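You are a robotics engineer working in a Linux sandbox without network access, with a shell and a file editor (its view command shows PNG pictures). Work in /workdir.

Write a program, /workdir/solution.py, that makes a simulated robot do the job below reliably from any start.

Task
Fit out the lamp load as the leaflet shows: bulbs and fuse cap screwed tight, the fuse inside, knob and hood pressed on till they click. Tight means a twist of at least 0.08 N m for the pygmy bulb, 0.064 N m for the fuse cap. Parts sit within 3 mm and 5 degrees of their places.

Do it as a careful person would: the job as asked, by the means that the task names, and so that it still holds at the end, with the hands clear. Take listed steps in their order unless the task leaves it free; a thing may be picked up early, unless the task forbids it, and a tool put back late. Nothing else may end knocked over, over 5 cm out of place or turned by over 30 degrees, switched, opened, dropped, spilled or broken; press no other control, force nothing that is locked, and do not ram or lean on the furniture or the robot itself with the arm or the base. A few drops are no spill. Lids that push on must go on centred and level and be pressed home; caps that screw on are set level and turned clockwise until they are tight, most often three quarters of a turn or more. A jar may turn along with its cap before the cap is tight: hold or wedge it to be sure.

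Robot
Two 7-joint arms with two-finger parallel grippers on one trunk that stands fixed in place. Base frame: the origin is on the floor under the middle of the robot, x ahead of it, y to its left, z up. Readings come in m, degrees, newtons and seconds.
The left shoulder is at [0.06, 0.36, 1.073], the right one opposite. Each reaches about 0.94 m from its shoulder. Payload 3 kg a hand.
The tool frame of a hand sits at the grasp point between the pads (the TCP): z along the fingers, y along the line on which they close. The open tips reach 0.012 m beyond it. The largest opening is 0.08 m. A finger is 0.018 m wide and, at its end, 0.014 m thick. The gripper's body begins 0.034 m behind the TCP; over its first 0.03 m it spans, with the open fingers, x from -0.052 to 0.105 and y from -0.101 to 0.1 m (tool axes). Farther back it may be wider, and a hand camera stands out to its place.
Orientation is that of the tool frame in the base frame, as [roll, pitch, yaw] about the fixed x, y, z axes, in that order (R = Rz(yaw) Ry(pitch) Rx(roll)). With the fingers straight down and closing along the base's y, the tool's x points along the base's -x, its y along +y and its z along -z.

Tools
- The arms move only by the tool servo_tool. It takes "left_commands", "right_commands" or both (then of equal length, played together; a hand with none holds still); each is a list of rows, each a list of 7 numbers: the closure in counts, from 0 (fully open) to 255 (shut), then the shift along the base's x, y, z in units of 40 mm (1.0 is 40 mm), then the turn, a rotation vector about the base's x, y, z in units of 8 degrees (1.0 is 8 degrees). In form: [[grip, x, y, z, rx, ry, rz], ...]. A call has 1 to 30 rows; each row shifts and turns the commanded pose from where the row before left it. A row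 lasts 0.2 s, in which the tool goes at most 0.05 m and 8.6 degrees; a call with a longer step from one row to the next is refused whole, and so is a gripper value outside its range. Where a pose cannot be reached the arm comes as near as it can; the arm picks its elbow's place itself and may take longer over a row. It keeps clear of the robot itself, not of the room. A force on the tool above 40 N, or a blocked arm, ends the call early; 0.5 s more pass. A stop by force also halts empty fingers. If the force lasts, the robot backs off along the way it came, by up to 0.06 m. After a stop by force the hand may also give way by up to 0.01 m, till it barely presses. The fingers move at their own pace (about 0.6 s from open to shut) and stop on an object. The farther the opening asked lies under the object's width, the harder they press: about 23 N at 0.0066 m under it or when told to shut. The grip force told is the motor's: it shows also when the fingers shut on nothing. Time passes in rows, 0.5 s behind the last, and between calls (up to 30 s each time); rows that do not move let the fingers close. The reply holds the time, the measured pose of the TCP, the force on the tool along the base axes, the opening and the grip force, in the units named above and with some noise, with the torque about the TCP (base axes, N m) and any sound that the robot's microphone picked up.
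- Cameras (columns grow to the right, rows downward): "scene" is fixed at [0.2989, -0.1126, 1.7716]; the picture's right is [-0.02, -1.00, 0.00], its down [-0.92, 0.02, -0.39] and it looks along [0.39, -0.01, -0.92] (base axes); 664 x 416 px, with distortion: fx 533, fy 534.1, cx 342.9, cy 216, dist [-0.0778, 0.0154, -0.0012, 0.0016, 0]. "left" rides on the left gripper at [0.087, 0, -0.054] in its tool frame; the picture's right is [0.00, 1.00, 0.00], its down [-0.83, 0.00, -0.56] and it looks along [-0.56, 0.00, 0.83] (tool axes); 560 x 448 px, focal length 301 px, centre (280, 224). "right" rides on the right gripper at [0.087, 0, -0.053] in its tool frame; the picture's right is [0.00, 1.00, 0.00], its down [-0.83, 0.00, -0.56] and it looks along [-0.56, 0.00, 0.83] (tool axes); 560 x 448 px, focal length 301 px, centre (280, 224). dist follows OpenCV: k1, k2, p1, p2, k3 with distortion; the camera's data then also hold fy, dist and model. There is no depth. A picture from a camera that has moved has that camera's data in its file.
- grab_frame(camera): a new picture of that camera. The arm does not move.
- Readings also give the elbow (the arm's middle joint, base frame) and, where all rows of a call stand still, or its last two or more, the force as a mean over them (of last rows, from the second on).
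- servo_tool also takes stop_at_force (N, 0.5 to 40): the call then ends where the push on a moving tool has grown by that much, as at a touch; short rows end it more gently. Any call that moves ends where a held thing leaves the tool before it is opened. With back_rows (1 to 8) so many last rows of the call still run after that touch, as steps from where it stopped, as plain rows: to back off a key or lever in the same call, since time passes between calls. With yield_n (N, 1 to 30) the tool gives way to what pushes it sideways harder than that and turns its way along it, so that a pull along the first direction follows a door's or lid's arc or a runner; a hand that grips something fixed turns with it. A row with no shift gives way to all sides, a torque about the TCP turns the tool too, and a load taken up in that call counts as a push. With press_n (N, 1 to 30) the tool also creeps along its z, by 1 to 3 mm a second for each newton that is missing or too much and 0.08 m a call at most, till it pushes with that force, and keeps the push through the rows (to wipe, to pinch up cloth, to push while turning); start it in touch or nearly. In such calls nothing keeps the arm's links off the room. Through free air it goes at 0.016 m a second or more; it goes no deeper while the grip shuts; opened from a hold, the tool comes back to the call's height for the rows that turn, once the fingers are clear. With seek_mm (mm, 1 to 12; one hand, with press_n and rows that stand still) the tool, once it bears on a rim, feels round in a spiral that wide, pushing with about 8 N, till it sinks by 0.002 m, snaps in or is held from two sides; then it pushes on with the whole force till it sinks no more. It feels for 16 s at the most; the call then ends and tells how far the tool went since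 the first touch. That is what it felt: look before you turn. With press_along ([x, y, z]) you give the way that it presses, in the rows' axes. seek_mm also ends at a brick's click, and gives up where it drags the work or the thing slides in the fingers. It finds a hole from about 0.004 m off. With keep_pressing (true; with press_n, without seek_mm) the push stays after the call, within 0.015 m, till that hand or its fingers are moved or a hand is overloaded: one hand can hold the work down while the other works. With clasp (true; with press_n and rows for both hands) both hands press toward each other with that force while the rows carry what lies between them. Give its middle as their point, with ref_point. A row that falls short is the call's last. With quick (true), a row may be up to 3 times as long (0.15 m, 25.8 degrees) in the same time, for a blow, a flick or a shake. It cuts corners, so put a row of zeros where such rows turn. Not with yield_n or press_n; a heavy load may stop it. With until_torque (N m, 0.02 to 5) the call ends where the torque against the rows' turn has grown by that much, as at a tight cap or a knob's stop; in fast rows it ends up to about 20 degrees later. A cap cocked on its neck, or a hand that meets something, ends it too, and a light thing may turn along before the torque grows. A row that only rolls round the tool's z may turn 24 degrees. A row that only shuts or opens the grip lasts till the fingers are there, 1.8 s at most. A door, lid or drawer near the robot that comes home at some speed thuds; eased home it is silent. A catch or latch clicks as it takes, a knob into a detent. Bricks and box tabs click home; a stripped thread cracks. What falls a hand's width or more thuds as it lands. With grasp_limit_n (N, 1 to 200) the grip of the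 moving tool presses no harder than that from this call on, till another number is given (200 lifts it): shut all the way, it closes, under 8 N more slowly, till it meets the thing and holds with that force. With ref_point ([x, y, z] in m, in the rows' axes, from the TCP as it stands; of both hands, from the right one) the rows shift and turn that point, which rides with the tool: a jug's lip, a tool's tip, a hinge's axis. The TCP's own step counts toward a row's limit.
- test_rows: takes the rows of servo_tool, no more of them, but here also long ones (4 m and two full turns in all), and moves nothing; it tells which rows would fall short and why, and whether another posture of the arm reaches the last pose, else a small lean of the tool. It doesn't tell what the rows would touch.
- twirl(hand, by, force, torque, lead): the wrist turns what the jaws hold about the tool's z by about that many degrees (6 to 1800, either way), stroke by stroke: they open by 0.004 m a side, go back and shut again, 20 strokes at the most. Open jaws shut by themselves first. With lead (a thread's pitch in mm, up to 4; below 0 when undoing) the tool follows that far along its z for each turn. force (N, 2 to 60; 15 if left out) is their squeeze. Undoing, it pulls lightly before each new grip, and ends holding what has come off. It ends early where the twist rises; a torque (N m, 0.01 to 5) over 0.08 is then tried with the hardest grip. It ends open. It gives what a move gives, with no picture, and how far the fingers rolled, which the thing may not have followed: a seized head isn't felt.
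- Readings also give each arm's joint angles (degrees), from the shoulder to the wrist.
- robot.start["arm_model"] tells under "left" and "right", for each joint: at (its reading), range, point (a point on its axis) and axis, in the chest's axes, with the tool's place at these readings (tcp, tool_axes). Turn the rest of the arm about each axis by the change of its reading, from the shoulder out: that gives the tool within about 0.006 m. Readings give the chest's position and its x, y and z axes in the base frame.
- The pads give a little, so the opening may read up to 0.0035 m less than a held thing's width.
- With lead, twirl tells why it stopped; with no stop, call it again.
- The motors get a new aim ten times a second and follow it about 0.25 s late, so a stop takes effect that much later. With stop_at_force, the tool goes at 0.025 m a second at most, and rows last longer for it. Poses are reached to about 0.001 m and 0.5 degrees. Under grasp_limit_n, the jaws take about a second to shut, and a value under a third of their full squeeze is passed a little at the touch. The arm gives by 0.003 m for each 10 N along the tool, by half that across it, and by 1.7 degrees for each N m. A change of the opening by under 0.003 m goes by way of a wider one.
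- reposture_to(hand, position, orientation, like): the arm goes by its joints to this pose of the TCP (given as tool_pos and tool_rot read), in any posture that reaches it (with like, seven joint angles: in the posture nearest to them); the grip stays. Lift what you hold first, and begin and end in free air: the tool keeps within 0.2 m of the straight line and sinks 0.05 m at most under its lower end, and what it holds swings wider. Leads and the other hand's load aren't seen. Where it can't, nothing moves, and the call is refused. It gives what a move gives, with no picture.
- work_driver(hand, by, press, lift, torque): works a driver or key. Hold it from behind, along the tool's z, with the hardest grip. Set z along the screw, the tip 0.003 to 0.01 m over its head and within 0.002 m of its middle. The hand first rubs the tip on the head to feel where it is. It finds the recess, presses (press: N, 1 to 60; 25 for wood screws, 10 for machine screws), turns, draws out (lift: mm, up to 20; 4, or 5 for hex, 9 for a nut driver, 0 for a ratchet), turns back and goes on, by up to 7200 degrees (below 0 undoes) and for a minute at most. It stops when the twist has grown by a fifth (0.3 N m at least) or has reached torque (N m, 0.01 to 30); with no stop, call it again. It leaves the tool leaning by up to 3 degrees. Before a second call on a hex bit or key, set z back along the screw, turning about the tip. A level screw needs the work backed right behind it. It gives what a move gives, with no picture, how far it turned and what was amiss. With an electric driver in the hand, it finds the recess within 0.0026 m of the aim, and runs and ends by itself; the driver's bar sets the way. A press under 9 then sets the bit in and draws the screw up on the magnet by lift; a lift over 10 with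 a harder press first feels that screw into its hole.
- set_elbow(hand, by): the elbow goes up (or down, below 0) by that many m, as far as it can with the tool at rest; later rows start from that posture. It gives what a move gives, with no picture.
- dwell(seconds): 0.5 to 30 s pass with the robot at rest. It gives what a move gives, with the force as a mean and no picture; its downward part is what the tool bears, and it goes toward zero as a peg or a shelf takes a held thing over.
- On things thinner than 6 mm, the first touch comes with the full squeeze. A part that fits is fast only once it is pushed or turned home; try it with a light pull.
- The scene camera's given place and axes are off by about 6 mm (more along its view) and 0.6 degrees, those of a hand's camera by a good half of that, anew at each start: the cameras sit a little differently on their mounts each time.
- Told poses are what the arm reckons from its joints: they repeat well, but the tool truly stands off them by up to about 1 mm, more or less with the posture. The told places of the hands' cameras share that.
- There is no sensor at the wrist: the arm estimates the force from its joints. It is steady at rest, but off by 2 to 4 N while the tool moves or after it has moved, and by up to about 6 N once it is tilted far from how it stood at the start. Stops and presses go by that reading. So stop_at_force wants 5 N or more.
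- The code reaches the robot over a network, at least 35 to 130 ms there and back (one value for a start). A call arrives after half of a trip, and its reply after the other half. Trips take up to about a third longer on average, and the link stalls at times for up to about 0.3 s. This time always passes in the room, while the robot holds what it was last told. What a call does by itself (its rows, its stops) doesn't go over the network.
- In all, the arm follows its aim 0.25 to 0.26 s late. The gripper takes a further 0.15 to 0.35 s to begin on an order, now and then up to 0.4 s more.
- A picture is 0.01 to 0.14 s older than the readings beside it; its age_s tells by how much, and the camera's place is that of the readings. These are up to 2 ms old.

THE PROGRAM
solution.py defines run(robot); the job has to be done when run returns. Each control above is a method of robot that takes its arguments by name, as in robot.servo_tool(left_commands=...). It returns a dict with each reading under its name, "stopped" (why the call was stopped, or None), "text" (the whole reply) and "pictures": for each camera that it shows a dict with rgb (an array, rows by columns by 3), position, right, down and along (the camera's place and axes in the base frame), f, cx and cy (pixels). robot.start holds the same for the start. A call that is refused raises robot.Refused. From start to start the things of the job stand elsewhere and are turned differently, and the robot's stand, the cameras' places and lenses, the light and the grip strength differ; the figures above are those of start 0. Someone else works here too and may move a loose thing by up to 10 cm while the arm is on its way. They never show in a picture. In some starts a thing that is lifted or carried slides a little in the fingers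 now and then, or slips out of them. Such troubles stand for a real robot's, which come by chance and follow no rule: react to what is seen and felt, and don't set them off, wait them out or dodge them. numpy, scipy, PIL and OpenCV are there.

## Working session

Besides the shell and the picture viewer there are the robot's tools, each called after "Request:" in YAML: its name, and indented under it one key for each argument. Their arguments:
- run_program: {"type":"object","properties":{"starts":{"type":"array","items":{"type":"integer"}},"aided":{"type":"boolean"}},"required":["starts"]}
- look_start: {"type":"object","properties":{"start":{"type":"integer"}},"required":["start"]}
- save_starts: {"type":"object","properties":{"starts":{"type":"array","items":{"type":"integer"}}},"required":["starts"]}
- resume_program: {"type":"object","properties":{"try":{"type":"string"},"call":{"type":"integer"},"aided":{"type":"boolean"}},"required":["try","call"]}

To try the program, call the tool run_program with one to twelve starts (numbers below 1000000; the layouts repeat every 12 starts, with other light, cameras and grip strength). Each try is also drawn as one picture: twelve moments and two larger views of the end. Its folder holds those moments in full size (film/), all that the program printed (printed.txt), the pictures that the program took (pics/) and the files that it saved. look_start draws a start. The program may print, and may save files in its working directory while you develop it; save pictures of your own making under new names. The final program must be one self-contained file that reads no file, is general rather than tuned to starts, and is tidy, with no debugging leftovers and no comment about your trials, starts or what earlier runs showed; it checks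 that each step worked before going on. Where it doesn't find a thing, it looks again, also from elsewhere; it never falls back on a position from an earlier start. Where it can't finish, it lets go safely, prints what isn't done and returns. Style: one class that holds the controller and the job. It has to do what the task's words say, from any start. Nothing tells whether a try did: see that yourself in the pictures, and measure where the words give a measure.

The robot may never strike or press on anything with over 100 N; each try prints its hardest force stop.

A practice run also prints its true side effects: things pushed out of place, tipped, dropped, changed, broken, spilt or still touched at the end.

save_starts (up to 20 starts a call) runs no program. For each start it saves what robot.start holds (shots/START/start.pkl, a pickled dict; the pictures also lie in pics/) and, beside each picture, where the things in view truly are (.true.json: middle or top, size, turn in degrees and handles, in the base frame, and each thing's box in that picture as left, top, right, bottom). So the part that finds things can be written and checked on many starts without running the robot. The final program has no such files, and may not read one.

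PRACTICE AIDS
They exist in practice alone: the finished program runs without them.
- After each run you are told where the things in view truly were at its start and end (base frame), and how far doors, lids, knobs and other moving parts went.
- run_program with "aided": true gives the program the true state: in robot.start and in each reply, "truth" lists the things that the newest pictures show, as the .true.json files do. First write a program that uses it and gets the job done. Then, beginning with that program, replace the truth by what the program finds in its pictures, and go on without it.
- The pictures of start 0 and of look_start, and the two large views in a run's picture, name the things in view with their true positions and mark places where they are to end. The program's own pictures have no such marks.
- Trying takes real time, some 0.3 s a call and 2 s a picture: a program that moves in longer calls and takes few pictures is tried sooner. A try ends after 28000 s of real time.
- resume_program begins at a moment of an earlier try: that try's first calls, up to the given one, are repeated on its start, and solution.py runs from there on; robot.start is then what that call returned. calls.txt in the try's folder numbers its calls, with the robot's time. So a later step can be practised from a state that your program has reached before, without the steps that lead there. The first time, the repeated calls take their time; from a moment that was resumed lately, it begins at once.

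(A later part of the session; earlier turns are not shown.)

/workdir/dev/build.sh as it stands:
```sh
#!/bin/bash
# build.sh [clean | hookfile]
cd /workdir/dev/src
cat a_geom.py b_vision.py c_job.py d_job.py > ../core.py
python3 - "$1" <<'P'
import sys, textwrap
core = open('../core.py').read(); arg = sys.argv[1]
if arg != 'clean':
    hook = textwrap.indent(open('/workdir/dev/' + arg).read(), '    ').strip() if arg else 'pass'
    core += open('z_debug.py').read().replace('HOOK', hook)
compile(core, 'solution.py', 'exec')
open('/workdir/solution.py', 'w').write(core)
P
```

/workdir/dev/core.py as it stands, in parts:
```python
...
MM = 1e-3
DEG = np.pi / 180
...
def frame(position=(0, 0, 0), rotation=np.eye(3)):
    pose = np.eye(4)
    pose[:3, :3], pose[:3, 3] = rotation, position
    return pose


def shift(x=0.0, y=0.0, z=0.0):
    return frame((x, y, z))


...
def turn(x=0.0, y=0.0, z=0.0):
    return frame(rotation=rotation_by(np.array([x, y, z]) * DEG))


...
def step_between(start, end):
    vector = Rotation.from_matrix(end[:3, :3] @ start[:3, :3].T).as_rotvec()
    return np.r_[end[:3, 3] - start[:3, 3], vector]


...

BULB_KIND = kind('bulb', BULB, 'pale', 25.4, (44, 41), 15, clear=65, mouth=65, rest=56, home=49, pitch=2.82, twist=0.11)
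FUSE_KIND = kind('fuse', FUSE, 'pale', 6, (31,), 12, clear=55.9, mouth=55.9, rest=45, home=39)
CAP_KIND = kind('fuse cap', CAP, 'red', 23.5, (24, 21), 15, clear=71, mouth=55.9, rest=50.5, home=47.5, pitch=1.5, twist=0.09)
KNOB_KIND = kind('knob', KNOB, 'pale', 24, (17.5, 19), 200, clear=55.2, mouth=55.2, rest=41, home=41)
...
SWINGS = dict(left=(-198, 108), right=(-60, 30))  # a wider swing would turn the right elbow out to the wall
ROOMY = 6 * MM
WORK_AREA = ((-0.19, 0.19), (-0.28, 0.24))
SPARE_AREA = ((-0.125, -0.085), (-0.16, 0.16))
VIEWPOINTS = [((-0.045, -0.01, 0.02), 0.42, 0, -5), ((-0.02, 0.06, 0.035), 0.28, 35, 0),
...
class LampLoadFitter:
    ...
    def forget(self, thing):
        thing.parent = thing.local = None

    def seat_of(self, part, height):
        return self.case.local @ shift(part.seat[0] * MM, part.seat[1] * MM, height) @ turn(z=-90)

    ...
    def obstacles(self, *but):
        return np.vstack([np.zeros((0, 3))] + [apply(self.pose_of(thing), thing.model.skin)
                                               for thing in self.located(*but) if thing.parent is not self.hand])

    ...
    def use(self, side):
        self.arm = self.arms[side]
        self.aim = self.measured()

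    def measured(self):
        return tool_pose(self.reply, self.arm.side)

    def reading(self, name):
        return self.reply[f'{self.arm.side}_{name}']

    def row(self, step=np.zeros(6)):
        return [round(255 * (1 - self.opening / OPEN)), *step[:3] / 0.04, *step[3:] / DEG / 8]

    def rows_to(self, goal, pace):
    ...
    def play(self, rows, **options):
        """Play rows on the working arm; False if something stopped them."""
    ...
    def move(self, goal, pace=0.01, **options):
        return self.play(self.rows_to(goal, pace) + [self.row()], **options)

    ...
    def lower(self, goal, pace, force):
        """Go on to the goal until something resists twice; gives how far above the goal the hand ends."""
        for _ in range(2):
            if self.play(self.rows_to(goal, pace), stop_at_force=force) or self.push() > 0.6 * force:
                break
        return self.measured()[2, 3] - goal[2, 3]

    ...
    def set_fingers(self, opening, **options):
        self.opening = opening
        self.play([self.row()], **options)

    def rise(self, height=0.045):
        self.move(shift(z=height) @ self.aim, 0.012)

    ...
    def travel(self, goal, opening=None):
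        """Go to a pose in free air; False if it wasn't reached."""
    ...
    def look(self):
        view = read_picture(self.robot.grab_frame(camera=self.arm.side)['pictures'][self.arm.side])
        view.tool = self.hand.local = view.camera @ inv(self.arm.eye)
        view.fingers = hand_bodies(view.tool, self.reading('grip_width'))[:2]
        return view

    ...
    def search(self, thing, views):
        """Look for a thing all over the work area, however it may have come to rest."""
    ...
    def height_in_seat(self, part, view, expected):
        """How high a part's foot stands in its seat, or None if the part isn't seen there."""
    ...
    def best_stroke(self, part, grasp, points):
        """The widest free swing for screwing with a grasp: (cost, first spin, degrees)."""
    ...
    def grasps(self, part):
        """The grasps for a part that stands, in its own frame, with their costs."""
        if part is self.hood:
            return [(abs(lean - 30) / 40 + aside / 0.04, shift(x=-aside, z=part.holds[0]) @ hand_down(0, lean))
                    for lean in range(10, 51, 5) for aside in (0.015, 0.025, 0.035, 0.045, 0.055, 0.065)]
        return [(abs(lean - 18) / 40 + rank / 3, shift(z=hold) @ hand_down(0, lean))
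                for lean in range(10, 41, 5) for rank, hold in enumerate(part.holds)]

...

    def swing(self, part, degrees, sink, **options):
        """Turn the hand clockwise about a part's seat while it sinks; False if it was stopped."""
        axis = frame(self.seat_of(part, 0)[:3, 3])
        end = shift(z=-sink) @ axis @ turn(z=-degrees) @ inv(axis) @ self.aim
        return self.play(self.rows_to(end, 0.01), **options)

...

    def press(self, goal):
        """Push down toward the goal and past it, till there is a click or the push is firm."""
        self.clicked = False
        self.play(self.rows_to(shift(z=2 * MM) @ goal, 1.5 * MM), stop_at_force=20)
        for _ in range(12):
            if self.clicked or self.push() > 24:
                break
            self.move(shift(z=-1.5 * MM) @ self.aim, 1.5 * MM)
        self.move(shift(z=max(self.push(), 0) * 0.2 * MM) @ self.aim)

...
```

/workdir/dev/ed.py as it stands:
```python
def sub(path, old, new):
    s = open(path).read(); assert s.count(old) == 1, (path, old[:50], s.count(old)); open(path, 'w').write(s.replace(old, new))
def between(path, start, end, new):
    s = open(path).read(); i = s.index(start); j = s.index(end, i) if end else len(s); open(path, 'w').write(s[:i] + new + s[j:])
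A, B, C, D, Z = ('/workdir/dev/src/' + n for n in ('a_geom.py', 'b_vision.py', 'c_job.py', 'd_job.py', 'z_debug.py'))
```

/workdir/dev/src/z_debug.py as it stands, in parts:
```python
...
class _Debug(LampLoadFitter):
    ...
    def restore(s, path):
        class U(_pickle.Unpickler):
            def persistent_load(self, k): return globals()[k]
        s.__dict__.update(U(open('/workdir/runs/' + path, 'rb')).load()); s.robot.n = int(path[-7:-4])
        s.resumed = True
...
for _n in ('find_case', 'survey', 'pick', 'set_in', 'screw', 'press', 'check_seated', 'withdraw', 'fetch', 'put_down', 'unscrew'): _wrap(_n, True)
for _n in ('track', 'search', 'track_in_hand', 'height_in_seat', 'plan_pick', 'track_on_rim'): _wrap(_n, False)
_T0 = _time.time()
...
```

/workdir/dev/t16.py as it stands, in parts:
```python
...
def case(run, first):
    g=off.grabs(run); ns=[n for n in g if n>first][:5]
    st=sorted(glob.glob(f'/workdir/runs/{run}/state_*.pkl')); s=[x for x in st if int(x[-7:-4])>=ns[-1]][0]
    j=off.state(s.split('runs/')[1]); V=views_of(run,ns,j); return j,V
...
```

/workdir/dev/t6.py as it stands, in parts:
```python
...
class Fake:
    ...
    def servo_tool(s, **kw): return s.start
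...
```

```bash
cd /workdir/dev; grep -m2 "head pan" ../runs/030_start56/log.txt | cut -c1-250; sed -n 1,3p ../runs/030_start49/calls.txt | cut -c1-150; sed -n 160,175p ../runs/030_start49/calls.txt | cut -c1-100; for s in 39 41 46 48 52 54 56; do grep "grasp_limit_n': 200" ../runs/030_start$s/log.txt | sed 's/.* w\([0-9.]* [0-9.]*\) .*/\1/' | tr '\n' ';'; echo; done
cat > h_twist.py <<'E'
job.restore('030_start49/state_132.pkl'); job.reply = robot.start; job.use('left'); job.hand.local = job.measured()
part = job.bulbs[2]; job.case.local = shift(.7955, .0591, .739) @ turn(z=-1.1)
axis = frame(job.seat_of(part, 0)[:3, 3]); end = job.aim.copy(); start = axis @ turn(z=52) @ inv(axis) @ end
def many(n, how):
    out = []
    for _ in range(n):
        job.reply = how(); out.append(job.reading('moment')[2])
    return '%.3f+-%.3f' % (np.mean(out), np.std(out)), out
for k in range(6):
    job.opening = part.width + 7 * MM; rows = [job.row()] + job.rows_to(start, 0.01); job.opening = 0
    job.play(rows + [job.row()], grasp_limit_n=15); job.swing(part, 52, 0)
    how = [lambda: robot.dwell(seconds=0.5), lambda: robot.dwell(seconds=2), lambda: robot.servo_tool(left_commands=[job.row()] * 5)][k % 3]
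    a = many(8, how); job.set_fingers(part.width + 7 * MM); b = many(8, how)
    print(k, a, b[0], round(job.reply['t']))
print(job.reply['text'])
return
E
./build.sh h_twist.py
```

```text
   #1 3s servoR13  (440.2 -359.8 1083.0) -0/0 F -0.8 -0.3 -0.4 Mz 0.08 E(-28 -370 1387) w80.0 0.1 off 0.1 0.1 0.1|0.1 0.2 -0.0 ['head pan, tilt: [2.0, 42.5]']
   #2 6s servo13  (636.5 60.7 1078.4) -5/0 F 1.8 0.1 1.0 Mz 0.13 E(238 293 1338) w80.0 0.1 off -0.4 -0.1 -0.5|0.2 0.0 -0.0 ['head pan, tilt: [2.0, 42.5]']
1 3.1 s servo_tool
2 8.5 s servo_tool
3 8.6 s grab_frame
160 426.6 s servo_tool
161 430.6 s servo_tool
162 432.6 s servo_tool
163 436.6 s servo_tool
164 438.5 s servo_tool
165 438.6 s grab_frame
166 442.8 s servo_tool
167 444.8 s servo_tool
168 448.4 s servo_tool
169 450.4 s servo_tool
170 454.2 s servo_tool
171 456.2 s servo_tool
172 460.7 s servo_tool
173 462.3 s servo_tool
174 466.1 s servo_tool
175 468.1 s servo_tool
24.1 34.8;52.8 34.2;
23.9 25.3;52.8 24.9;
23.4 43.4;52.8 43.3;52.8 42.4;
23.9 29.8;52.8 29.7;
24.3 25.1;52.9 25.4;
23.8 29.9;52.8 30.2;
24.0 45.5;52.8 44.9;
```

Request:
resume_program:
  try: "030_start49"
  call: 164
  aided: true

```text
start 49: the program ran to its end; ended at 652 s after 114 calls; force stops 0; side effects: none; picture: runs/031_start49/film.png
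truly, at the start (base frame, m): slim fuse middle [0.876, 0.194, 0.76], turned -97.0 degrees; pygmy bulb middle [0.736, 0.211, 0.771], turned -97.0 degrees; pygmy bulb middle [0.782, 0.205, 0.771], turned -97.0 degrees; pygmy bulb middle [0.829, 0.2, 0.771], turned -97.0 degrees; fuse cap middle [0.697, 0.14, 0.753], turned -66.0 degrees; cream knob middle [0.697, 0.068, 0.749], turned -98.0 degrees; amber hood middle [0.741, -0.094, 0.78], turned 5.0 degrees; test button middle [0.527, 0.936, 0.796], slid to -0.0 (shut 0.0, open 0.002); soldering iron middle [0.66, 0.5, 0.802], turned 0.0 degrees; red tray middle [0.615, 0.855, 0.771], turned -88.0 degrees; tester power switch middle [0.531, 0.98, 0.798], slid to 0.0 (shut 0.0, open 0.01); leaflet middle [0.899, -0.383, 0.873], turned -90.0 degrees; triac tester middle [0.555, 0.985, 0.778], turned -96.0 degrees; brass wool middle [0.7, 0.6, 0.783], slid to -0.0 (shut 0.0, open 0.012); brass wool pot middle [0.7, 0.6, 0.775], turned -90.0 degrees; lamp load case middle [0.795, 0.06, 0.772], turned -90.0 degrees
truly, at the end (base frame, m): slim fuse middle [0.876, 0.194, 0.76], turned -97.0 degrees; pygmy bulb middle [0.817, 0.015, 0.816], turned 113.0 degrees; pygmy bulb middle [0.819, 0.103, 0.816], turned 122.0 degrees; pygmy bulb middle [0.818, 0.059, 0.816], turned 73.0 degrees; fuse cap middle [0.697, 0.14, 0.753], turned -66.0 degrees; cream knob middle [0.697, 0.068, 0.749], turned -98.0 degrees; amber hood middle [0.741, -0.094, 0.78], turned 5.0 degrees; lamp load case middle [0.796, 0.059, 0.772], turned -92.0 degrees; bulb rack middle [0.805, 0.202, 0.748], turned -97.0 degrees; top drawer unit drawer middle [0.833, 0.06, 0.623], slid to 0.0 (shut 0.0, open 0.485); film capacitor middle [1.083, -0.038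, 0.839], turned -108.0 degrees; middle middle parts cabinet drawer middle [1.115, 0.06, 0.856], slid to 0.0 (shut 0.0, open 0.125); bottom middle parts cabinet drawer middle [1.115, 0.06, 0.772], slid to 0.0 (shut 0.0, open 0.125); film capacitor middle [1.094, -0.069, 0.839], turned -94.0 degrees; film capacitor middle [1.083, -0.1, 0.839], turned -80.0 degrees; top middle parts cabinet drawer middle [1.115, 0.06, 0.94], slid to 0.0 (shut 0.0, open 0.125)
truly, parts that move: test button slides from 0 (shut) to 2 (open) mm: -0 at the start, -0 to -0 on the way, -0 at the end; tester power switch slides from 0 (shut) to 10 (open) mm: 0 at the start, 0 to 0 on the way, 0 at the end; brass wool slides from 0 (shut) to 12 (open) mm: -0 at the start, -0 to -0 on the way, -0 at the end; top drawer unit drawer slides from 0 (shut) to 485 (open) mm: 0 at the start, 0 to 0 on the way, 0 at the end; top middle parts cabinet drawer slides from 0 (shut) to 125 (open) mm: 0 at the start, 0 to 0 on the way, 0 at the end; middle middle parts cabinet drawer slides from 0 (shut) to 125 (open) mm: 0 at the start, 0 to 0 on the way, 0 at the end; middle left parts cabinet drawer slides from 0 (shut) to 125 (open) mm: 0 at the start, 0 to 0 on the way, 0 at the end; top left parts cabinet drawer slides from 0 (shut) to 125 (open) mm: 0 at the start, 0 to 0 on the way, 0 at the end
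0 ('0.100+-0.015', [0.11, 0.12, 0.11, 0.09, 0.11, 0.1, 0.07, 0.09]) -0.038+-0.023 464
1 ('0.015+-0.019', [0.05, 0.04, 0.02, 0.01, 0.0, 0.01, -0.01, 0.0]) -0.062+-0.007 513
2 ('0.114+-0.005', [0.11, 0.11, 0.12, 0.12, 0.12, 0.11, 0.11, 0.11]) 0.022+-0.015 546
3 ('-0.103+-0.008', [-0.09, -0.1, -0.1, -0.1, -0.11, -0.12, -0.1, -0.1]) -0.219+-0.016 571
4 ('-0.005+-0.018', [0.02, 0.01, 0.01, 0.0, -0.01, -0.02, -0.01, -0.04]) -0.121+-0.016 619
5 ('-0.105+-0.020', [-0.06, -0.09, -0.11, -0.11, -0.12, -0.13, -0.11, -0.11]) -0.194+-0.012 652
t: 651.7
left_tool_pos: [0.8175, 0.0586, 0.8323]
left_tool_rot: [-179.9, 24.7, 89.0]
left_contact_force: [1.8, -0.1, 0.6]
left_mean force: [1.75, -0.11, 0.59]
left_moment: [0.14, 0.04, -0.2]
left_grip_width: 0.0322
left_grasp_force: 0.1
left_joint angles: [-6.7, 79.8, 55.0, 48.8, -34.0, 60.4, -67.1]
left_elbow: [0.3849, 0.3299, 1.0831]
right_tool_pos: [0.4395, -0.3593, 1.0831]
right_tool_rot: [180.0, 0.0, 179.9]
right_contact_force: [-0.6, -1.1, -2.2]
right_mean force: [-0.48, -1.17, -2.01]
right_moment: [0.17, -0.02, 0.03]
right_grip_width: 0.08
right_grasp_force: 0.2
right_joint angles: [4.5, -30.5, -4.0, 146.9, -2.3, 63.6, 2.1]
right_elbow: [-0.029, -0.3732, 1.387]
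left joints allow a turn about the tool's z of: [140.0, -200.0]
chest position: [-0.0002, 0.0, 1.0729]
chest axes: [[1.0, 0.0, 0.0], [0.0, 1.0, 0.0], [0.0, 0.0, 1.0]]
```

```bash
cd /workdir/dev; python3 - <<'E'
import sys; sys.path.insert(0,'/workdir/dev')
from ed import *
between(D, "    def swing(self, part, degrees, sink, **options):", "    def press(self, goal):", '''    def swing(self, part, degrees, sink):
        """Turn the hand clockwise about a part's seat while it sinks."""
        axis = frame(self.seat_of(part, 0)[:3, 3])
        self.move(shift(z=-sink) @ axis @ turn(z=-degrees) @ inv(axis) @ self.aim)

    def stroke(self, part, start, degrees, sink, squeeze):
        """Grip a part from the start pose, turn it and let go; gives the twist that it last bore.

        The torque reading is steady only at rest, so the twist is its change as the fingers open.
        """
        rows = self.rows_to(start, 0.01)
        self.opening = 0
        self.play(rows + [self.row()], grasp_limit_n=squeeze)
        self.swing(part, degrees, sink)
        gripping = self.reading('moment')[2]
        self.set_fingers(part.width + 7 * MM)
        return gripping - self.reading('moment')[2]

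    def screw(self, part):
        """Screw a part in till it is down and two strokes running end with the twist that is asked."""
        points = self.obstacles(part)
        grasp = min(self.grasps(part), key=lambda option: option[0] + self.best_stroke(part, option[1], points)[0])[1]
        cost, spin, degrees = self.best_stroke(part, grasp, points)
        if cost == np.inf:
            raise RuntimeError(f'there is no room to turn the {part.name}')
        height, squeeze, twist = part.local[2, 3], part.squeeze, 0.0

        def tool(by=0):
            return self.seat_of(part, height) @ turn(z=spin - by) @ grasp

        change = step_between(self.aim, tool(degrees))
        if norm(change[:3]) > 2 * MM or norm(change[3:5]) > 4 * DEG or abs(change[5]) > 9 * DEG:
            self.rise(0.03)
            if not (self.travel(shift(z=0.03) @ tool(), part.width + 7 * MM) and self.lower(tool(), 0.005, 8) < 2 * MM):
                self.rise()
                return self.forget(part)
        for count in range(1, 1500 // degrees):
            sink = np.clip(height - part.home, 0, part.pitch * degrees / 360)
            before, twist = twist, self.stroke(part, tool(), degrees, sink, squeeze)
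            height -= sink
            tight = min(before, twist) >= part.twist
            if not tight and not sink and twist < part.twist < 2 * min(before, twist):
                squeeze = min(squeeze + 2, MOST_SQUEEZE)
            if tight or count % (300 // degrees) == 0:
                self.move(tool(np.clip(spin - 90, 0, degrees)))
                height = self.height_in_seat(part, self.look(), height)
                if tight or height is None:
                    break
        self.rise()
        if height is None:
            return self.forget(part)
        part.done = tight and height < part.home + 1.2 * MM
        if not part.done:
            raise RuntimeError(f'the {part.name} does not screw home')

''')
sub(C, "pitch=2.82, twist=0.11)", "pitch=2.82, twist=0.08)")
sub(C, "pitch=1.5, twist=0.09)", "pitch=1.5, twist=0.064)")
sub(C, "ROOMY = 6 * MM\n", "ROOMY = 6 * MM\nMOST_SQUEEZE = 23\n")
sub(Z, "'plan_pick', 'track_on_rim')", "'plan_pick', 'track_on_rim', 'stroke')")
sub(D, "if not tight and not sink and twist", "if not sink and twist")
E
./build.sh; cat > tw.py <<'E'
import sys,re,glob
for run in sorted(sum((glob.glob('/workdir/runs/' + a + '*') for a in sys.argv[1:]), []), key=lambda r: (r[:17], int(r.split('start')[1]))):
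    print(run.split('/')[-1], end=''); on=False
    for l in open(run+'/log.txt'):
        if l.startswith('>>'):
            on=l.startswith('>> screw')
            if on: print('\n  ', l.split()[2], end=' ')
        elif on and l.startswith(' stroke'): print('%.0f'%float(l.split('->')[1].split()[0]), end=' ')
        elif on and l.startswith(' height'): m=l.split('->')[1].split('(')[0].split(); print('[h%s %s]'%(m[0][:4],m[-1]), end=' ')
        elif on and "grasp_limit_n" in l: sq=l.split(' w')[1].split()[1]; lim=re.search(r"_n': (\d+)",l).group(1); print('L'+lim,end=' ') if lim!='15' else 0
    print()
E
```

```text
(no output)
```

Request:
run_program:
  starts: [49,55,35,45]
  aided: true

```text
start 49: the program ran to its end; ended at 223 s after 87 calls; force stops 0; side effects: none; picture: runs/032_start49/film.png
truly, at the start (base frame, m): slim fuse middle [0.876, 0.194, 0.76], turned -97.0 degrees; pygmy bulb middle [0.736, 0.211, 0.771], turned -97.0 degrees; pygmy bulb middle [0.782, 0.205, 0.771], turned -97.0 degrees; pygmy bulb middle [0.829, 0.2, 0.771], turned -97.0 degrees; fuse cap middle [0.697, 0.14, 0.753], turned -66.0 degrees; cream knob middle [0.697, 0.068, 0.749], turned -98.0 degrees; amber hood middle [0.741, -0.094, 0.78], turned 5.0 degrees; test button middle [0.527, 0.936, 0.796], slid to -0.0 (shut 0.0, open 0.002); soldering iron middle [0.66, 0.5, 0.802], turned 0.0 degrees; red tray middle [0.615, 0.855, 0.771], turned -88.0 degrees; tester power switch middle [0.531, 0.98, 0.798], slid to 0.0 (shut 0.0, open 0.01); leaflet middle [0.899, -0.383, 0.873], turned -90.0 degrees; triac tester middle [0.555, 0.985, 0.778], turned -96.0 degrees; brass wool middle [0.7, 0.6, 0.783], slid to -0.0 (shut 0.0, open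 0.012); brass wool pot middle [0.7, 0.6, 0.775], turned -90.0 degrees; lamp load case middle [0.795, 0.06, 0.772], turned -90.0 degrees
truly, at the end (base frame, m): slim fuse middle [0.876, 0.194, 0.76], turned -97.0 degrees; pygmy bulb middle [0.817, 0.014, 0.816], turned 130.0 degrees; pygmy bulb middle [0.782, 0.205, 0.771], turned -97.0 degrees; pygmy bulb middle [0.829, 0.2, 0.771], turned -97.0 degrees; fuse cap middle [0.697, 0.14, 0.753], turned -66.0 degrees; cream knob middle [0.697, 0.068, 0.749], turned -98.0 degrees; amber hood middle [0.741, -0.094, 0.78], turned 5.0 degrees; soldering iron middle [0.66, 0.5, 0.802], turned 0.0 degrees; iron cord middle [0.658, 0.429, 0.767]; iron rest middle [0.671, 0.5, 0.789], turned -90.0 degrees
truly, parts that move: test button slides from 0 (shut) to 2 (open) mm: -0 at the start, -0 to -0 on the way, -0 at the end; tester power switch slides from 0 (shut) to 10 (open) mm: 0 at the start, 0 to 0 on the way, 0 at the end; brass wool slides from 0 (shut) to 12 (open) mm: -0 at the start, -0 to -0 on the way, -0 at the end; top drawer unit drawer slides from 0 (shut) to 485 (open) mm: 0 at the start, 0 to 0 on the way, 0 at the end; top middle parts cabinet drawer slides from 0 (shut) to 125 (open) mm: 0 at the start, 0 to 0 on the way, 0 at the end; middle middle parts cabinet drawer slides from 0 (shut) to 125 (open) mm: 0 at the start, 0 to 0 on the way, 0 at the end; middle left parts cabinet drawer slides from 0 (shut) to 125 (open) mm: 0 at the start, 0 to 0 on the way, 0 at the end; top left parts cabinet drawer slides from 0 (shut) to 125 (open) mm: 0 at the start, 0 to 0 on the way, 0 at the end
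Stopped: the bulb does not screw home. Not done: bulb, bulb, bulb, fuse, fuse cap, knob, hood
t 223 wall 395 calls 87

start 55: the program ran to its end; ended at 748 s after 376 calls; force stops 0; side effects: none; picture: runs/032_start55/film.png
truly, at the start (base frame, m): slim fuse middle [0.83, 0.195, 0.76], turned -104.0 degrees; pygmy bulb middle [0.693, 0.23, 0.771], turned -104.0 degrees; pygmy bulb middle [0.739, 0.218, 0.771], turned -104.0 degrees; pygmy bulb middle [0.784, 0.207, 0.771], turned -104.0 degrees; fuse cap middle [0.657, 0.048, 0.753], turned -72.0 degrees; cream knob middle [0.674, -0.024, 0.749], turned -115.0 degrees; amber hood middle [0.81, -0.09, 0.78], turned -10.0 degrees; leaflet middle [0.91, -0.381, 0.873], turned -90.0 degrees; iron cord middle [0.658, 0.429, 0.767]; soldering iron middle [0.66, 0.5, 0.802], turned 0.0 degrees; lamp load case middle [0.795, 0.06, 0.772], turned -90.0 degrees; bulb rack middle [0.761, 0.213, 0.748], turned -104.0 degrees; iron rest middle [0.671, 0.5, 0.789], turned -90.0 degrees
truly, at the end (base frame, m): pygmy bulb middle [0.815, 0.017, 0.816], turned 104.0 degrees; pygmy bulb middle [0.82, 0.105, 0.816], turned 112.0 degrees; pygmy bulb middle [0.817, 0.061, 0.816], turned 45.0 degrees; fuse cap middle [0.77, 0.122, 0.801], turned -17.0 degrees; cream knob middle [0.763, 0.006, 0.79], turned -96.0 degrees; amber hood middle [0.817, 0.061, 0.817], turned -93.0 degrees; soldering iron middle [0.66, 0.5, 0.802], turned 0.0 degrees; iron cord middle [0.658, 0.429, 0.767]; iron rest middle [0.671, 0.5, 0.789], turned -90.0 degrees
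truly, parts that move: top drawer unit drawer slides from 0 (shut) to 485 (open) mm: 0 at the start, 0 to 0 on the way, 0 at the end; top middle parts cabinet drawer slides from 0 (shut) to 125 (open) mm: 0 at the start, 0 to 0 on the way, 0 at the end; middle middle parts cabinet drawer slides from 0 (shut) to 125 (open) mm: 0 at the start, 0 to 0 on the way, 0 at the end; top right parts cabinet drawer slides from 0 (shut) to 125 (open) mm: 0 at the start, 0 to 0 on the way, 0 at the end; temperature dial turns from 0 (shut) to 240 (open) degrees: 0 at the start, 0 to 0 on the way, 0 at the end; soldering station switch slides from 0 (shut) to 10 (open) mm: 0 at the start, 0 to 0 on the way, 0 at the end; middle left parts cabinet drawer slides from 0 (shut) to 125 (open) mm: 0 at the start, 0 to 0 on the way, 0 at the end; bottom left parts cabinet drawer slides from 0 (shut) to 125 (open) mm: 0 at the start, 0 to 0 on the way, 0 at the end
t 748 wall 1251 calls 376

start 35: the program ran to its end; ended at 374 s after 150 calls; force stops 0; side effects: none; picture: runs/032_start35/film.png
truly, at the start (base frame, m): slim fuse middle [0.843, 0.196, 0.76], turned -91.0 degrees; pygmy bulb middle [0.702, 0.199, 0.771], turned -91.0 degrees; pygmy bulb middle [0.749, 0.198, 0.771], turned -91.0 degrees; pygmy bulb middle [0.796, 0.197, 0.771], turned -91.0 degrees; fuse cap middle [0.684, 0.086, 0.753], turned -103.0 degrees; cream knob middle [0.712, 0.008, 0.749], turned -88.0 degrees; amber hood middle [0.809, -0.099, 0.78], turned 6.0 degrees; soldering iron middle [0.66, 0.5, 0.802], turned 0.0 degrees; iron cord middle [0.658, 0.429, 0.767]; iron rest middle [0.671, 0.5, 0.789], turned -90.0 degrees; bulb rack middle [0.772, 0.198, 0.748],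 turned -91.0 degrees; lamp load case middle [0.795, 0.06, 0.772], turned -90.0 degrees; brass wool middle [0.7, 0.6, 0.783], slid to -0.0 (shut 0.0, open 0.012); brass wool pot middle [0.7, 0.6, 0.775], turned -90.0 degrees
truly, at the end (base frame, m): slim fuse middle [0.843, 0.196, 0.76], turned -91.0 degrees; pygmy bulb middle [0.817, 0.015, 0.816], turned 117.0 degrees; pygmy bulb middle [0.821, 0.103, 0.816], turned 127.0 degrees; pygmy bulb middle [0.796, 0.197, 0.771], turned -91.0 degrees; fuse cap middle [0.684, 0.086, 0.753], turned -103.0 degrees; cream knob middle [0.712, 0.008, 0.749], turned -88.0 degrees; amber hood middle [0.809, -0.099, 0.78], turned 6.0 degrees; soldering iron middle [0.66, 0.5, 0.802], turned 0.0 degrees; iron cord middle [0.658, 0.429, 0.767]; iron rest middle [0.671, 0.5, 0.789], turned -90.0 degrees
truly, parts that move: brass wool slides from 0 (shut) to 12 (open) mm: -0 at the start, -0 to -0 on the way, -0 at the end; top drawer unit drawer slides from 0 (shut) to 485 (open) mm: 0 at the start, 0 to 0 on the way, 0 at the end; temperature dial turns from 0 (shut) to 240 (open) degrees: 0 at the start, 0 to 0 on the way, 0 at the end
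Stopped: the bulb does not screw home. Not done: bulb, bulb, fuse, fuse cap, knob, hood
t 374 wall 608 calls 150

start 45: the program ran to its end; ended at 740 s after 352 calls; force stops 0; side effects: none; picture: runs/032_start45/film.png
truly, at the start (base frame, m): slim fuse middle [0.841, 0.243, 0.76], turned -92.0 degrees; pygmy bulb middle [0.7, 0.247, 0.771], turned -92.0 degrees; pygmy bulb middle [0.747, 0.245, 0.771], turned -92.0 degrees; pygmy bulb middle [0.794, 0.244, 0.771], turned -92.0 degrees; fuse cap middle [0.709, 0.158, 0.753], turned -88.0 degrees; cream knob middle [0.685, 0.052, 0.749], turned -103.0 degrees; amber hood middle [0.781, -0.099, 0.78], turned -8.0 degrees; test button middle [0.527, 0.936, 0.796], slid to -0.0 (shut 0.0, open 0.002); red tray middle [0.615, 0.855, 0.771], turned -88.0 degrees; tester power switch middle [0.531, 0.98, 0.798], slid to 0.0 (shut 0.0, open 0.01); soldering iron middle [0.66, 0.5, 0.802], turned 0.0 degrees; lamp load case middle [0.795, 0.06, 0.772], turned -90.0 degrees; triac tester middle [0.555, 0.985, 0.778], turned -96.0 degrees; brass wool middle [0.7, 0.6, 0.783], slid to -0.0 (shut 0.0, open 0.012)
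truly, at the end (base frame, m): pygmy bulb middle [0.812, 0.016, 0.816], turned 120.0 degrees; pygmy bulb middle [0.819, 0.103, 0.816], turned 126.0 degrees; pygmy bulb middle [0.815, 0.06, 0.816], turned 57.0 degrees; fuse cap middle [0.769, 0.121, 0.801], turned -40.0 degrees; cream knob middle [0.685, 0.052, 0.749], turned -103.0 degrees; amber hood middle [0.781, -0.099, 0.78], turned -8.0 degrees; soldering iron middle [0.66, 0.5, 0.802], turned 0.0 degrees; iron cord middle [0.658, 0.429, 0.767]; iron rest middle [0.671, 0.5, 0.789], turned -90.0 degrees
truly, parts that move: test button slides from 0 (shut) to 2 (open) mm: -0 at the start, -0 to -0 on the way, -0 at the end; tester power switch slides from 0 (shut) to 10 (open) mm: 0 at the start, 0 to 0 on the way, 0 at the end; brass wool slides from 0 (shut) to 12 (open) mm: -0 at the start, -0 to -0 on the way, -0 at the end; top drawer unit drawer slides from 0 (shut) to 485 (open) mm: 0 at the start, 0 to 0 on the way, 0 at the end; top middle parts cabinet drawer slides from 0 (shut) to 125 (open) mm: 0 at the start, 0 to 0 on the way, 0 at the end; temperature dial turns from 0 (shut) to 240 (open) degrees: 0 at the start, 0 to 0 on the way, 0 at the end; soldering station switch slides from 0 (shut) to 10 (open) mm: 0 at the start, 0 to 0 on the way, 0 at the end; middle drawer unit drawer slides from 0 (shut) to 485 (open) mm: 0 at the start, 0 to 0 on the way, 0 at the end
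Stopped: the fuse cap does not screw home. Not done: fuse cap, knob, hood
t 740 wall 1267 calls 352
```

```bash
cd /workdir/dev; python3 tw.py 032; awk '/>> screw bulb/{n++} n==1' ../runs/032_start49/log.txt | cut -c1-150 | sed -n 1,90p | grep -v "^ track"
```

```text
032_start35
   bulb 10 30 -10 [h53.3 0.84/123] 10 -10 -20 [h51.1 0.89/121] 60 0 50 [h49.3 0.87/117] 140 0 170 [h49.3 0.89/118] 150 [h49.0 0.85/117] 
   bulb -50 -50 -20 [h53.3 0.89/124] -10 0 0 [h51.1 0.88/121] 20 0 70 [h49.3 0.93/118] 150 30 160 [h49.3 0.92/115] -50 260 
032_start45
   bulb 0 30 0 [h53.4 0.95/127] 40 -10 60 [h51.2 0.87/124] 30 40 90 [h49.3 0.93/121] 160 [h49.4 0.85/121] 
   bulb -30 40 -70 [h53.3 0.93/126] 40 50 40 [h51.1 0.91/123] -20 60 220 [h49.3 0.96/119] 80 [h49.3 0.87/119] 
   bulb -20 70 0 -40 30 -40 [h53.6 0.88/128] 0 -60 30 -40 -10 30 [h51.4 0.96/125] -10 20 0 50 10 30 [h49.3 0.94/121] 0 50 40 50 50 L17 160 [h49.2 0.95/121] L17 170 [h49.2 0.94/121] 
   fuse 20 -130 30 [h48.8 0.99/165] -20 0 -30 [h47.6 0.99/166] 0 -40 10 [h47.5 0.99/164] 10 80 30 [h47.4 0.99/164] 110 -10 
032_start49
   bulb 20 -10 -70 [h53.3 0.99/123] 20 -10 -10 [h51.1 0.94/119] -70 -10 40 [h49.3 0.94/116] 50 70 L17 0 [h49.4 0.91/116] L17 50 L17 30 
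032_start55
   bulb -60 0 -40 [h53.3 0.91/135] 40 -70 -20 [h51.1 0.93/130] 60 -30 240 [h49.4 0.89/128] 140 [h49.4 0.90/128] 
   bulb -10 70 50 [h53.2 0.94/134] 10 10 -10 [h51.0 0.91/132] -30 -30 220 [h49.3 0.95/127] 30 150 200 [h49.2 0.92/126] 
   bulb -60 -100 -20 -40 -70 -20 [h53.7 0.94/135] -30 20 -30 80 -40 -110 [h51.3 0.97/133] -40 -50 30 60 -40 360 [h49.2 0.97/127] 220 [h49.2 0.97/129] 
   fuse 10 20 -40 [h48.7 1.00/177] -10 10 60 [h47.5 1.00/174] 200 130 [h47.3 0.99/175] 
>> screw bulb #35 86s wall 178
   #36 92s servo12 {'grasp_limit_n': 15} (816.9 16.0 837.8) 20/22 F -0.1 -1.3 1.1 Mz -0.05 E(360 240 1120) w25.3 14.1 off -0.0 -0.1 -0.7|-0.0 -0.2 -0.
   #37 95s servo13  (816.9 15.5 837.1) 20/-74 F -1.9 -2.8 1.3 Mz -0.07 E(380 298 1088) w25.3 14.8 off -0.0 0.0 -0.6|-0.2 0.3 -0.3 
   #38 96s servo1  (817.0 15.6 837.2) 20/-74 F -0.6 -1.4 1.3 Mz -0.09 E(380 298 1088) w32.2 0.1 off 0.1 0.1 -0.5|-0.1 0.4 -0.2 
 stroke bulb -> 20.0  (816.8 15.9 794.5) h-90.3 t0.2  err(-0.1 1.0 -12.5) true yaw -49.0 tilt 1 cpu 11.3
   #39 100s servo13 {'grasp_limit_n': 15} (817.1 15.9 837.6) 20/22 F -1.7 -0.7 0.5 Mz -0.01 E(361 243 1120) w25.3 15.4 off 0.2 -0.2 -0.2|-0.2 -0.2 -0.
   #40 104s servo13  (817.0 15.4 837.0) 20/-74 F -1.4 -1.4 3.0 Mz -0.09 E(380 297 1086) w25.1 15.4 off 0.1 -0.1 0.0|-0.0 0.3 -0.3 
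   #41 105s servo1  (816.8 15.7 836.3) 20/-74 F 0.1 -1.1 0.4 Mz -0.08 E(380 297 1086) w32.2 0.0 off -0.1 0.2 -0.7|-0.0 0.3 -0.3 
 stroke bulb -> -10.0  (816.8 15.9 794.5) h-90.3 t0.2  err(-0.1 1.0 -12.5) true yaw -49.0 tilt 1 cpu 12.5
   #42 110s servo13 {'grasp_limit_n': 15} (816.9 16.0 837.0) 20/22 F -0.8 -0.6 1.1 Mz -0.06 E(360 240 1120) w25.1 15.6 off -0.0 -0.1 0.0|-0.1 0.2 -0.2
   #43 113s servo13  (816.8 16.0 836.5) 20/-74 F -1.3 -0.1 1.8 Mz -0.05 E(380 298 1087) w24.8 15.3 off -0.1 0.5 0.3|-0.1 0.3 -0.3 
   #44 114s servo1  (816.7 15.8 835.3) 20/-74 F -0.2 -0.1 -0.2 Mz 0.02 E(380 297 1087) w32.0 0.1 off -0.2 0.3 -0.9|-0.0 0.3 -0.3 
 stroke bulb -> -70.0  (816.8 15.9 794.5) h-90.3 t0.2  err(-0.1 1.0 -12.5) true yaw -49.0 tilt 1 cpu 13.6
   #45 117s servo10  (817.4 16.3 836.4) 20/-0 F -0.4 0.4 0.1 Mz -0.05 E(367 266 1135) w32.0 0.0 off 0.5 0.2 0.1|-0.2 0.1 -0.3 
   #46 grab_frame
 height_in_seat bulb -> 53.38 0.95/625 0.95/625 0.99/123 (817.0 16.1 792.3) h-90.4 t0.0  err(0.0 0.1 -0.8) true yaw -74.0 tilt 0 
   #47 120s servo4 {'grasp_limit_n': 15} (816.6 15.7 836.7) 20/22 F -4.7 0.9 3.1 Mz -0.06 E(361 243 1119) w25.3 15.5 off -0.4 -0.4 0.4|-0.3 0.2 -0.2 
   #48 123s servo13  (816.6 16.1 836.1) 20/-74 F -1.7 -1.1 3.9 Mz -0.1 E(381 300 1086) w25.3 15.1 off -0.4 0.0 0.6|-0.1 0.3 -0.1 
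   #49 124s servo1  (816.9 16.4 835.2) 20/-74 F 0.5 0.1 1.3 Mz -0.12 E(381 300 1085) w32.2 0.1 off -0.1 0.3 -0.3|-0.1 0.4 -0.0 
 stroke bulb -> 20.0  (817.0 16.1 792.3) h-90.4 t0.0  err(0.0 0.1 -0.8) true yaw -74.0 tilt 0 cpu 10.0
   #50 128s servo13 {'grasp_limit_n': 15} (817.0 16.2 835.5) 20/22 F -1.3 -1.8 0.1 Mz -0.09 E(361 241 1119) w25.3 15.5 off -0.0 0.1 -0.1|-0.2 0.2 -0.2
   #51 132s servo13  (817.0 16.0 834.9) 20/-74 F -1.0 -2.2 2.6 Mz -0.17 E(380 298 1086) w25.3 15.0 off -0.0 -0.1 0.1|-0.1 0.3 -0.3 
   #52 133s servo1  (817.0 16.6 834.1) 20/-74 F 0.2 -2.0 1.1 Mz -0.16 E(381 299 1086) w32.2 0.2 off -0.0 0.5 -0.7|-0.1 0.3 -0.3 
 stroke bulb -> -10.0  (817.0 16.1 792.3) h-90.4 t0.0  err(0.0 0.1 -0.8) true yaw -74.0 tilt 0 cpu 15.3
   #53 138s servo13 {'grasp_limit_n': 15} (816.5 16.0 834.2) 20/22 F 0.1 -0.5 1.9 Mz -0.03 E(360 240 1119) w25.1 15.2 off -0.5 -0.1 -0.6|-0.3 0.1 0.1 
   #54 141s servo13  (816.7 15.8 833.5) 20/-74 F -1.1 0.7 1.0 Mz -0.1 E(380 297 1086) w25.1 15.1 off -0.3 -0.3 -0.5|-0.2 0.4 -0.3 
   #55 142s servo1  (816.7 15.8 833.5) 20/-74 F 0.3 0.5 0.8 Mz -0.09 E(380 297 1086) w32.0 0.0 off -0.3 -0.3 -0.5|-0.1 0.3 -0.3 
 stroke bulb -> -10.0  (817.0 16.1 792.3) h-90.4 t0.0  err(0.0 0.1 -0.8) true yaw -74.0 tilt 0 cpu 14.2
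   #56 145s servo10  (817.0 16.2 834.0) 20/-0 F 0.6 -1.0 1.5 Mz -0.1 E(367 267 1134) w32.0 0.0 off -0.0 0.1 -0.1|-0.3 0.1 -0.1 
   #57 grab_frame
 height_in_seat bulb -> 51.14 0.95/624 0.95/624 0.94/119 (817.0 15.6 789.9) h-90.4 t0.1  err(0.1 -0.3 -1.2) true yaw -1.0 tilt 0 
   #58 148s servo4 {'grasp_limit_n': 15} (817.1 16.1 833.7) 20/22 F -1.5 -0.6 0.4 Mz -0.02 E(360 239 1117) w25.1 15.1 off -0.0 0.4 -0.2|-0.1 -0.0 -0.0
   #59 151s servo13  (816.8 15.7 832.9) 20/-75 F -2.4 -1.3 2.4 Mz -0.06 E(380 296 1085) w25.1 15.6 off -0.2 0.2 -0.2|-0.1 0.3 -0.4 
   #60 153s servo1  (816.9 16.0 832.4) 20/-74 F -0.3 -0.4 0.8 Mz 0.01 E(380 297 1085) w32.0 0.1 off -0.1 0.5 -0.7|-0.1 0.4 -0.2 
 stroke bulb -> -70.0  (817.0 15.6 789.9) h-90.4 t0.1  err(0.1 -0.3 -1.2) true yaw -1.0 tilt 0 cpu 15.6
   #61 157s servo13 {'grasp_limit_n': 15} (816.9 16.1 832.5) 20/22 F -0.4 -1.4 1.7 Mz 0.0 E(360 240 1117) w25.3 15.4 off -0.2 0.4 -0.7|-0.4 0.2 -0.2 
   #62 160s servo13  (817.1 15.6 832.0) 20/-75 F -0.2 0.8 1.1 Mz -0.09 E(380 296 1085) w25.3 14.6 off 0.1 0.1 -0.4|0.0 0.4 -0.4 
   #63 162s servo1  (817.1 15.6 832.0) 20/-75 F 1.2 0.4 1.1 Mz -0.08 E(380 296 1085) w32.2 0.0 off 0.1 0.1 -0.4|0.0 0.4 -0.4 
 stroke bulb -> -10.0  (817.0 15.6 789.9) h-90.4 t0.1  err(0.1 -0.3 -1.2) true yaw -1.0 tilt 0 cpu 14.8
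   #64 166s servo13 {'grasp_limit_n': 15} (817.4 16.0 832.1) 20/21 F -0.8 2.0 0.4 Mz -0.14 E(361 242 1115) w25.3 15.1 off 0.3 0.3 -0.3|0.0 0.0 -0.4 
   #65 170s servo13  (816.8 15.0 831.9) 20/-75 F 0.5 -2.2 3.5 Mz 0.06 E(380 298 1087) w25.1 15.2 off -0.2 -0.5 0.1|-0.2 0.0 -0.2 
   #66 171s servo1  (816.3 15.8 830.6) 20/-75 F -0.2 -0.1 0.4 Mz 0.02 E(380 297 1086) w32.0 0.1 off -0.7 0.3 -1.2|0.2 0.1 -0.3 
 stroke bulb -> 40.0  (817.0 15.6 789.9) h-90.4 t0.1  err(0.1 -0.3 -1.2) true yaw -1.0 tilt 0 cpu 15.2
   #67 173s servo10  (817.0 15.5 831.4) 20/-0 F -0.3 -0.2 0.2 Mz -0.09 E(368 268 1130) w32.0 0.0 off -0.1 -0.2 -0.4|-0.2 0.1 -0.1 
   #68 grab_frame
 height_in_seat bulb -> 49.38 0.96/623 0.96/623 0.94/116 (817.0 15.5 788.1) h-90.6 t0.1  err(0.0 0.5 -1.0) true yaw 131.0 tilt 0 
   #69 176s servo4 {'grasp_limit_n': 15} (816.7 15.7 831.5) 20/22 F 0.9 -0.4 0.4 Mz 0.07 E(361 242 1116) w25.1 15.0 off -0.3 0.1 -0.6|-0.3 -0.1 0.0 
   #70 179s servo13  (816.9 14.7 831.7) 20/-75 F -1.9 -2.1 2.8 Mz -0.02 E(380 296 1085) w25.1 14.5 off -0.1 -0.8 0.0|-0.1 0.1 -0.3 
   #71 181s servo1  (816.5 15.3 830.4) 20/-75 F -0.7 0.8 1.3 Mz -0.07 E(380 298 1086) w32.0 0.2 off -0.5 -0.2 -1.3|-0.1 0.1 -0.3 
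 stroke bulb -> 50.0  (817.0 15.5 788.1) h-90.6 t0.1  err(0.0 0.5 -1.0) true yaw 131.0 tilt 0 cpu 12.4
   #72 185s servo13 {'grasp_limit_n': 15} (816.9 15.4 831.6) 20/21 F 0.1 0.2 1.8 Mz 0.05 E(361 240 1115) w25.1 15.2 off -0.1 -0.2 -0.1|-0.1 0.3 -0.2 
   #73 188s servo13  (816.8 15.1 831.6) 20/-75 F -0.6 -2.9 1.4 Mz -0.02 E(380 298 1084) w25.1 13.8 off -0.2 -0.4 -0.1|0.0 0.1 -0.2 
   #74 189s servo1  (817.1 15.8 830.6) 20/-75 F -0.5 0.4 1.1 Mz -0.09 E(380 298 1084) w32.0 0.0 off 0.1 0.3 -1.1|-0.0 0.2 -0.4 
 stroke bulb -> 70.0  (817.0 15.5 788.1) h-90.6 t0.1  err(0.0 0.5 -1.0) true yaw 131.0 tilt 0 cpu 14.0
   #75 193s servo13 {'grasp_limit_n': 17} (817.5 15.6 831.8) 20/21 F -0.3 -0.3 1.5 Mz 0.02 E(361 239 1114) w25.1 15.2 off 0.5 0.0 0.1|-0.1 0.3 -0.3 
   #76 197s servo13  (816.6 14.9 831.4) 20/-75 F -2.2 0.0 4.0 Mz -0.11 E(380 297 1085) w25.1 14.6 off -0.4 -0.6 -0.3|-0.1 0.1 -0.1 
   #77 198s servo1  (817.1 16.0 831.2) 20/-75 F -0.1 0.1 1.6 Mz -0.11 E(380 298 1085) w32.0 0.2 off 0.1 0.5 -0.5|-0.0 0.2 -0.1 
 stroke bulb -> 0.0  (817.0 15.5 788.1) h-90.6 t0.1  err(0.0 0.5 -1.0) true yaw 131.0 tilt 0 cpu 15.3
   #78 200s servo10  (817.3 14.8 831.6) 20/-1 F -0.8 -0.6 1.1 Mz 0.06 E(367 265 1132) w32.0 0.0 off 0.3 -0.8 -0.1|-0.3 0.1 -0.1 
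   #79 grab_frame
 height_in_seat bulb -> 49.41 0.95/620 0.95/620 0.91/116 (817.1 14.9 788.2) h-91.3 t0.0  err(0.1 -0.1 -0.8) true yaw 130.0 tilt 0 
   #80 203s servo4 {'grasp_limit_n': 17} (817.3 15.1 831.8) 20/20 F -2.8 2.4 2.8 Mz 0.02 E(360 239 1116) w25.1 15.3 off 0.2 0.1 -0.5|-0.1 0.3 -0.3 
   #81 206s servo13  (816.7 14.2 832.0) 20/-76 F -0.2 -1.8 2.2 Mz -0.07 E(380 295 1084) w25.1 14.6 off -0.4 -0.6 0.1|0.1 0.1 -0.3 
   #82 208s servo1  (816.7 14.3 832.0) 20/-76 F 0.3 0.2 -0.3 Mz -0.12 E(380 295 1084) w32.0 0.2 off -0.4 -0.5 0.1|0.0 0.1 -0.3 
 stroke bulb -> 50.0  (817.1 14.9 788.2) h-91.3 t0.0  err(0.1 -0.1 -0.8) true yaw 130.0 tilt 0 cpu 13.9
   #83 212s servo13 {'grasp_limit_n': 17} (817.1 15.1 831.0) 20/20 F -0.2 0.3 0.5 Mz 0.18 E(359 237 1116) w25.1 14.5 off -0.0 0.1 -0.9|-0.1 0.3 -0.2 
   #84 215s servo13  (816.6 14.5 831.5) 20/-76 F -0.3 -2.4 2.1 Mz -0.12 E(380 296 1086) w25.1 14.2 off -0.5 -0.3 -0.4|-0.2 0.0 -0.2 
   #85 217s servo1  (816.8 14.9 831.1) 20/-76 F -0.7 -0.2 1.5 Mz -0.15 E(380 294 1085) w32.0 0.1 off -0.3 0.1 -0.8|0.3 0.2 -0.2 
 stroke bulb -> 30.0  (817.1 14.9 788.2) h-91.3 t0.0  err(0.1 -0.1 -0.8) true yaw 130.0 tilt 0 cpu 14.5
   #86 218s servo5  (817.3 14.7 876.1) 20/-76 F -0.6 1.8 1.0 Mz -0.08 E(378 298 1110) w32.0 0.0 off 0.2 -0.1 -0.8|0.3 0.2 -0.2 
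>> withdraw  #86 218s wall 390
   #87 223s servo20  (439.8 359.7 1082.3) -0/-0 F 1.4 -0.5 0.4 Mz -0.11 E(-7 200 1350) w80.0 0.1 off -0.0 -0.3 -0.6|-0.2 0.3 -0.3 
END 223s wall 395 [False, False, False, False, False, False, False]
```

```bash
cd /workdir/dev; for r in 030_start49 032_start49 030_start45 032_start45 030_start35 032_start35 030_start55 032_start55; do echo $r; grep "^>> set_in\|^>> screw\|^ height_in_seat\|track_in_hand" ../runs/$r/log.txt | sed 's/>> set_in \([a-z ]*\).*/\n\1/; s/>> screw.*/|/; s/ track_in_hand.*true yaw \([-0-9]*\).*/\1/; s/ height_in_seat.*-> \([0-9.]*\).* h\([-0-9.]*\) .*true yaw \([-0-9]*\).*/[\1 \3 c\2]/' | tr '\n' ' ' | sed 's/  */ /g; s/ bulb/\n  bulb/g; s/ fuse/\n  fuse/g'; echo; done
```

```text
030_start49

  bulb -65 -65 -65 | [53.4 -89 c-90.3] [51.11 -19 c-90.3] [49.37 114 c-90.4] [49.16 114 c-90.4]
  bulb -57 -57 -57 | [52.91 -81 c-90.2] [50.6 -9 c-90.3] [48.84 123 c-90.5] [49.02 122 c-91.2]
  bulb -106 -106 | [53.6 -59 c-91.0] [51.52 38 c-91.1] [49.53 139 c-91.1] [48.88 74 c-91.3] [48.82 73 c-91.7] [ 73 c-92.1] 
032_start49

  bulb -49 -49 -49 -49 | [53.38 -74 c-90.4] [51.14 -1 c-90.4] [49.38 131 c-90.6] [49.41 130 c-91.3] 
030_start45

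  bulb -59 -59 | [53.37 -84 c-90.1] [51.0 -14 c-90.3] [49.29 120 c-90.9] [49.08 119 c-91.4]
  bulb -52 -52 -52 -52 | [53.04 -77 c-91.4] [50.78 -6 c-91.4] [48.8 127 c-92.1] [49.29 126 c-93.3]
  bulb -122 -122 | [53.52 -97 c-93.1] [51.23 -26 c-93.0] [ 58 c-93.0] 
032_start45

  bulb -56 -56 -56 -56 | [53.42 -80 c-90.1] [51.24 -9 c-90.1] [49.36 123 c-90.5] [49.48 123 c-90.6]
  bulb -50 -50 -50 -50 | [53.39 -75 c-90.8] [51.18 -4 c-90.9] [49.35 129 c-91.6] [49.33 128 c-92.3]
  bulb -121 -121 | [53.64 -96 c-92.2] [51.43 -24 c-92.2] [49.31 59 c-92.2] [49.26 58 c-93.3] [49.24 57 c-93.4]
  fuse -91 -91 [39.7 -91 c-93.5]
  fuse cap -39 -39 -39 -39 | [48.84 -64 c-93.3] [47.66 8 c-92.8] [47.51 -39 c-93.0] [47.44 -40 c-93.4] 
030_start35

  bulb -61 -61 | [53.19 -86 c-90.1] [50.67 -13 c-90.1] [49.29 118 c-90.2] [49.05 118 c-90.6] [49.03 117 c-91.1] [49.01 117 c-91.6]
  bulb -53 -53 -53 -53 | [52.91 -77 c-91.5] [50.6 -6 c-91.6] [48.93 126 c-91.8] [48.85 126 c-92.8] [49.23 125 c-93.5]
  bulb -123 -123 | [53.53 -97 c-93.5] [51.29 -25 c-93.5] [ 57 c-93.6] 
032_start35

  bulb -60 -60 | [53.39 -84 c-90.0] [51.1 -15 c-90.1] [49.34 119 c-90.2] [49.35 119 c-90.7] [49.09 119 c-91.0]
  bulb -52 -52 -52 | [53.33 -75 c-91.0] [51.15 -2 c-91.1] [49.39 128 c-91.2] [49.39 127 c-92.0] 
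030_start55

  bulb -72 -72 | [53.42 -96 c-90.1] [51.17 -26 c-90.2] [49.37 108 c-90.5] [49.04 107 c-91.2]
  bulb -64 -64 -64 | [53.21 -89 c-91.1] [50.89 -21 c-91.4] [49.25 115 c-91.8] [49.19 114 c-93.2]
  bulb -134 -134 | [53.55 -111 c-93.1] [ -38 c-93.2] 
032_start55

  bulb -73 -73 -73 -73 | [53.39 -98 c-90.3] [51.17 -26 c-90.4] [49.43 107 c-90.7] [49.45 106 c-91.1]
  bulb -65 -65 -65 -65 | [53.26 -91 c-90.9] [51.0 -19 c-90.9] [49.32 115 c-91.2] [49.23 113 c-92.2]
  bulb -134 -134 | [53.72 -112 c-92.2] [51.33 -41 c-92.1] [49.29 46 c-92.3] [49.25 46 c-92.5]
  fuse -98 -98 -98 -98 [39.76 -98 c-92.6]
  fuse cap -17 -17 -17
  fuse cap -17 -17 -17 | [48.78 -41 c-92.5] [47.59 32 c-92.5] [47.32 -17 c-92.7] knob -97 -97 [41.26 -96 c-93.3] hood -93 -93 -94 -94 [36.51 -93 c-93.2] 
```

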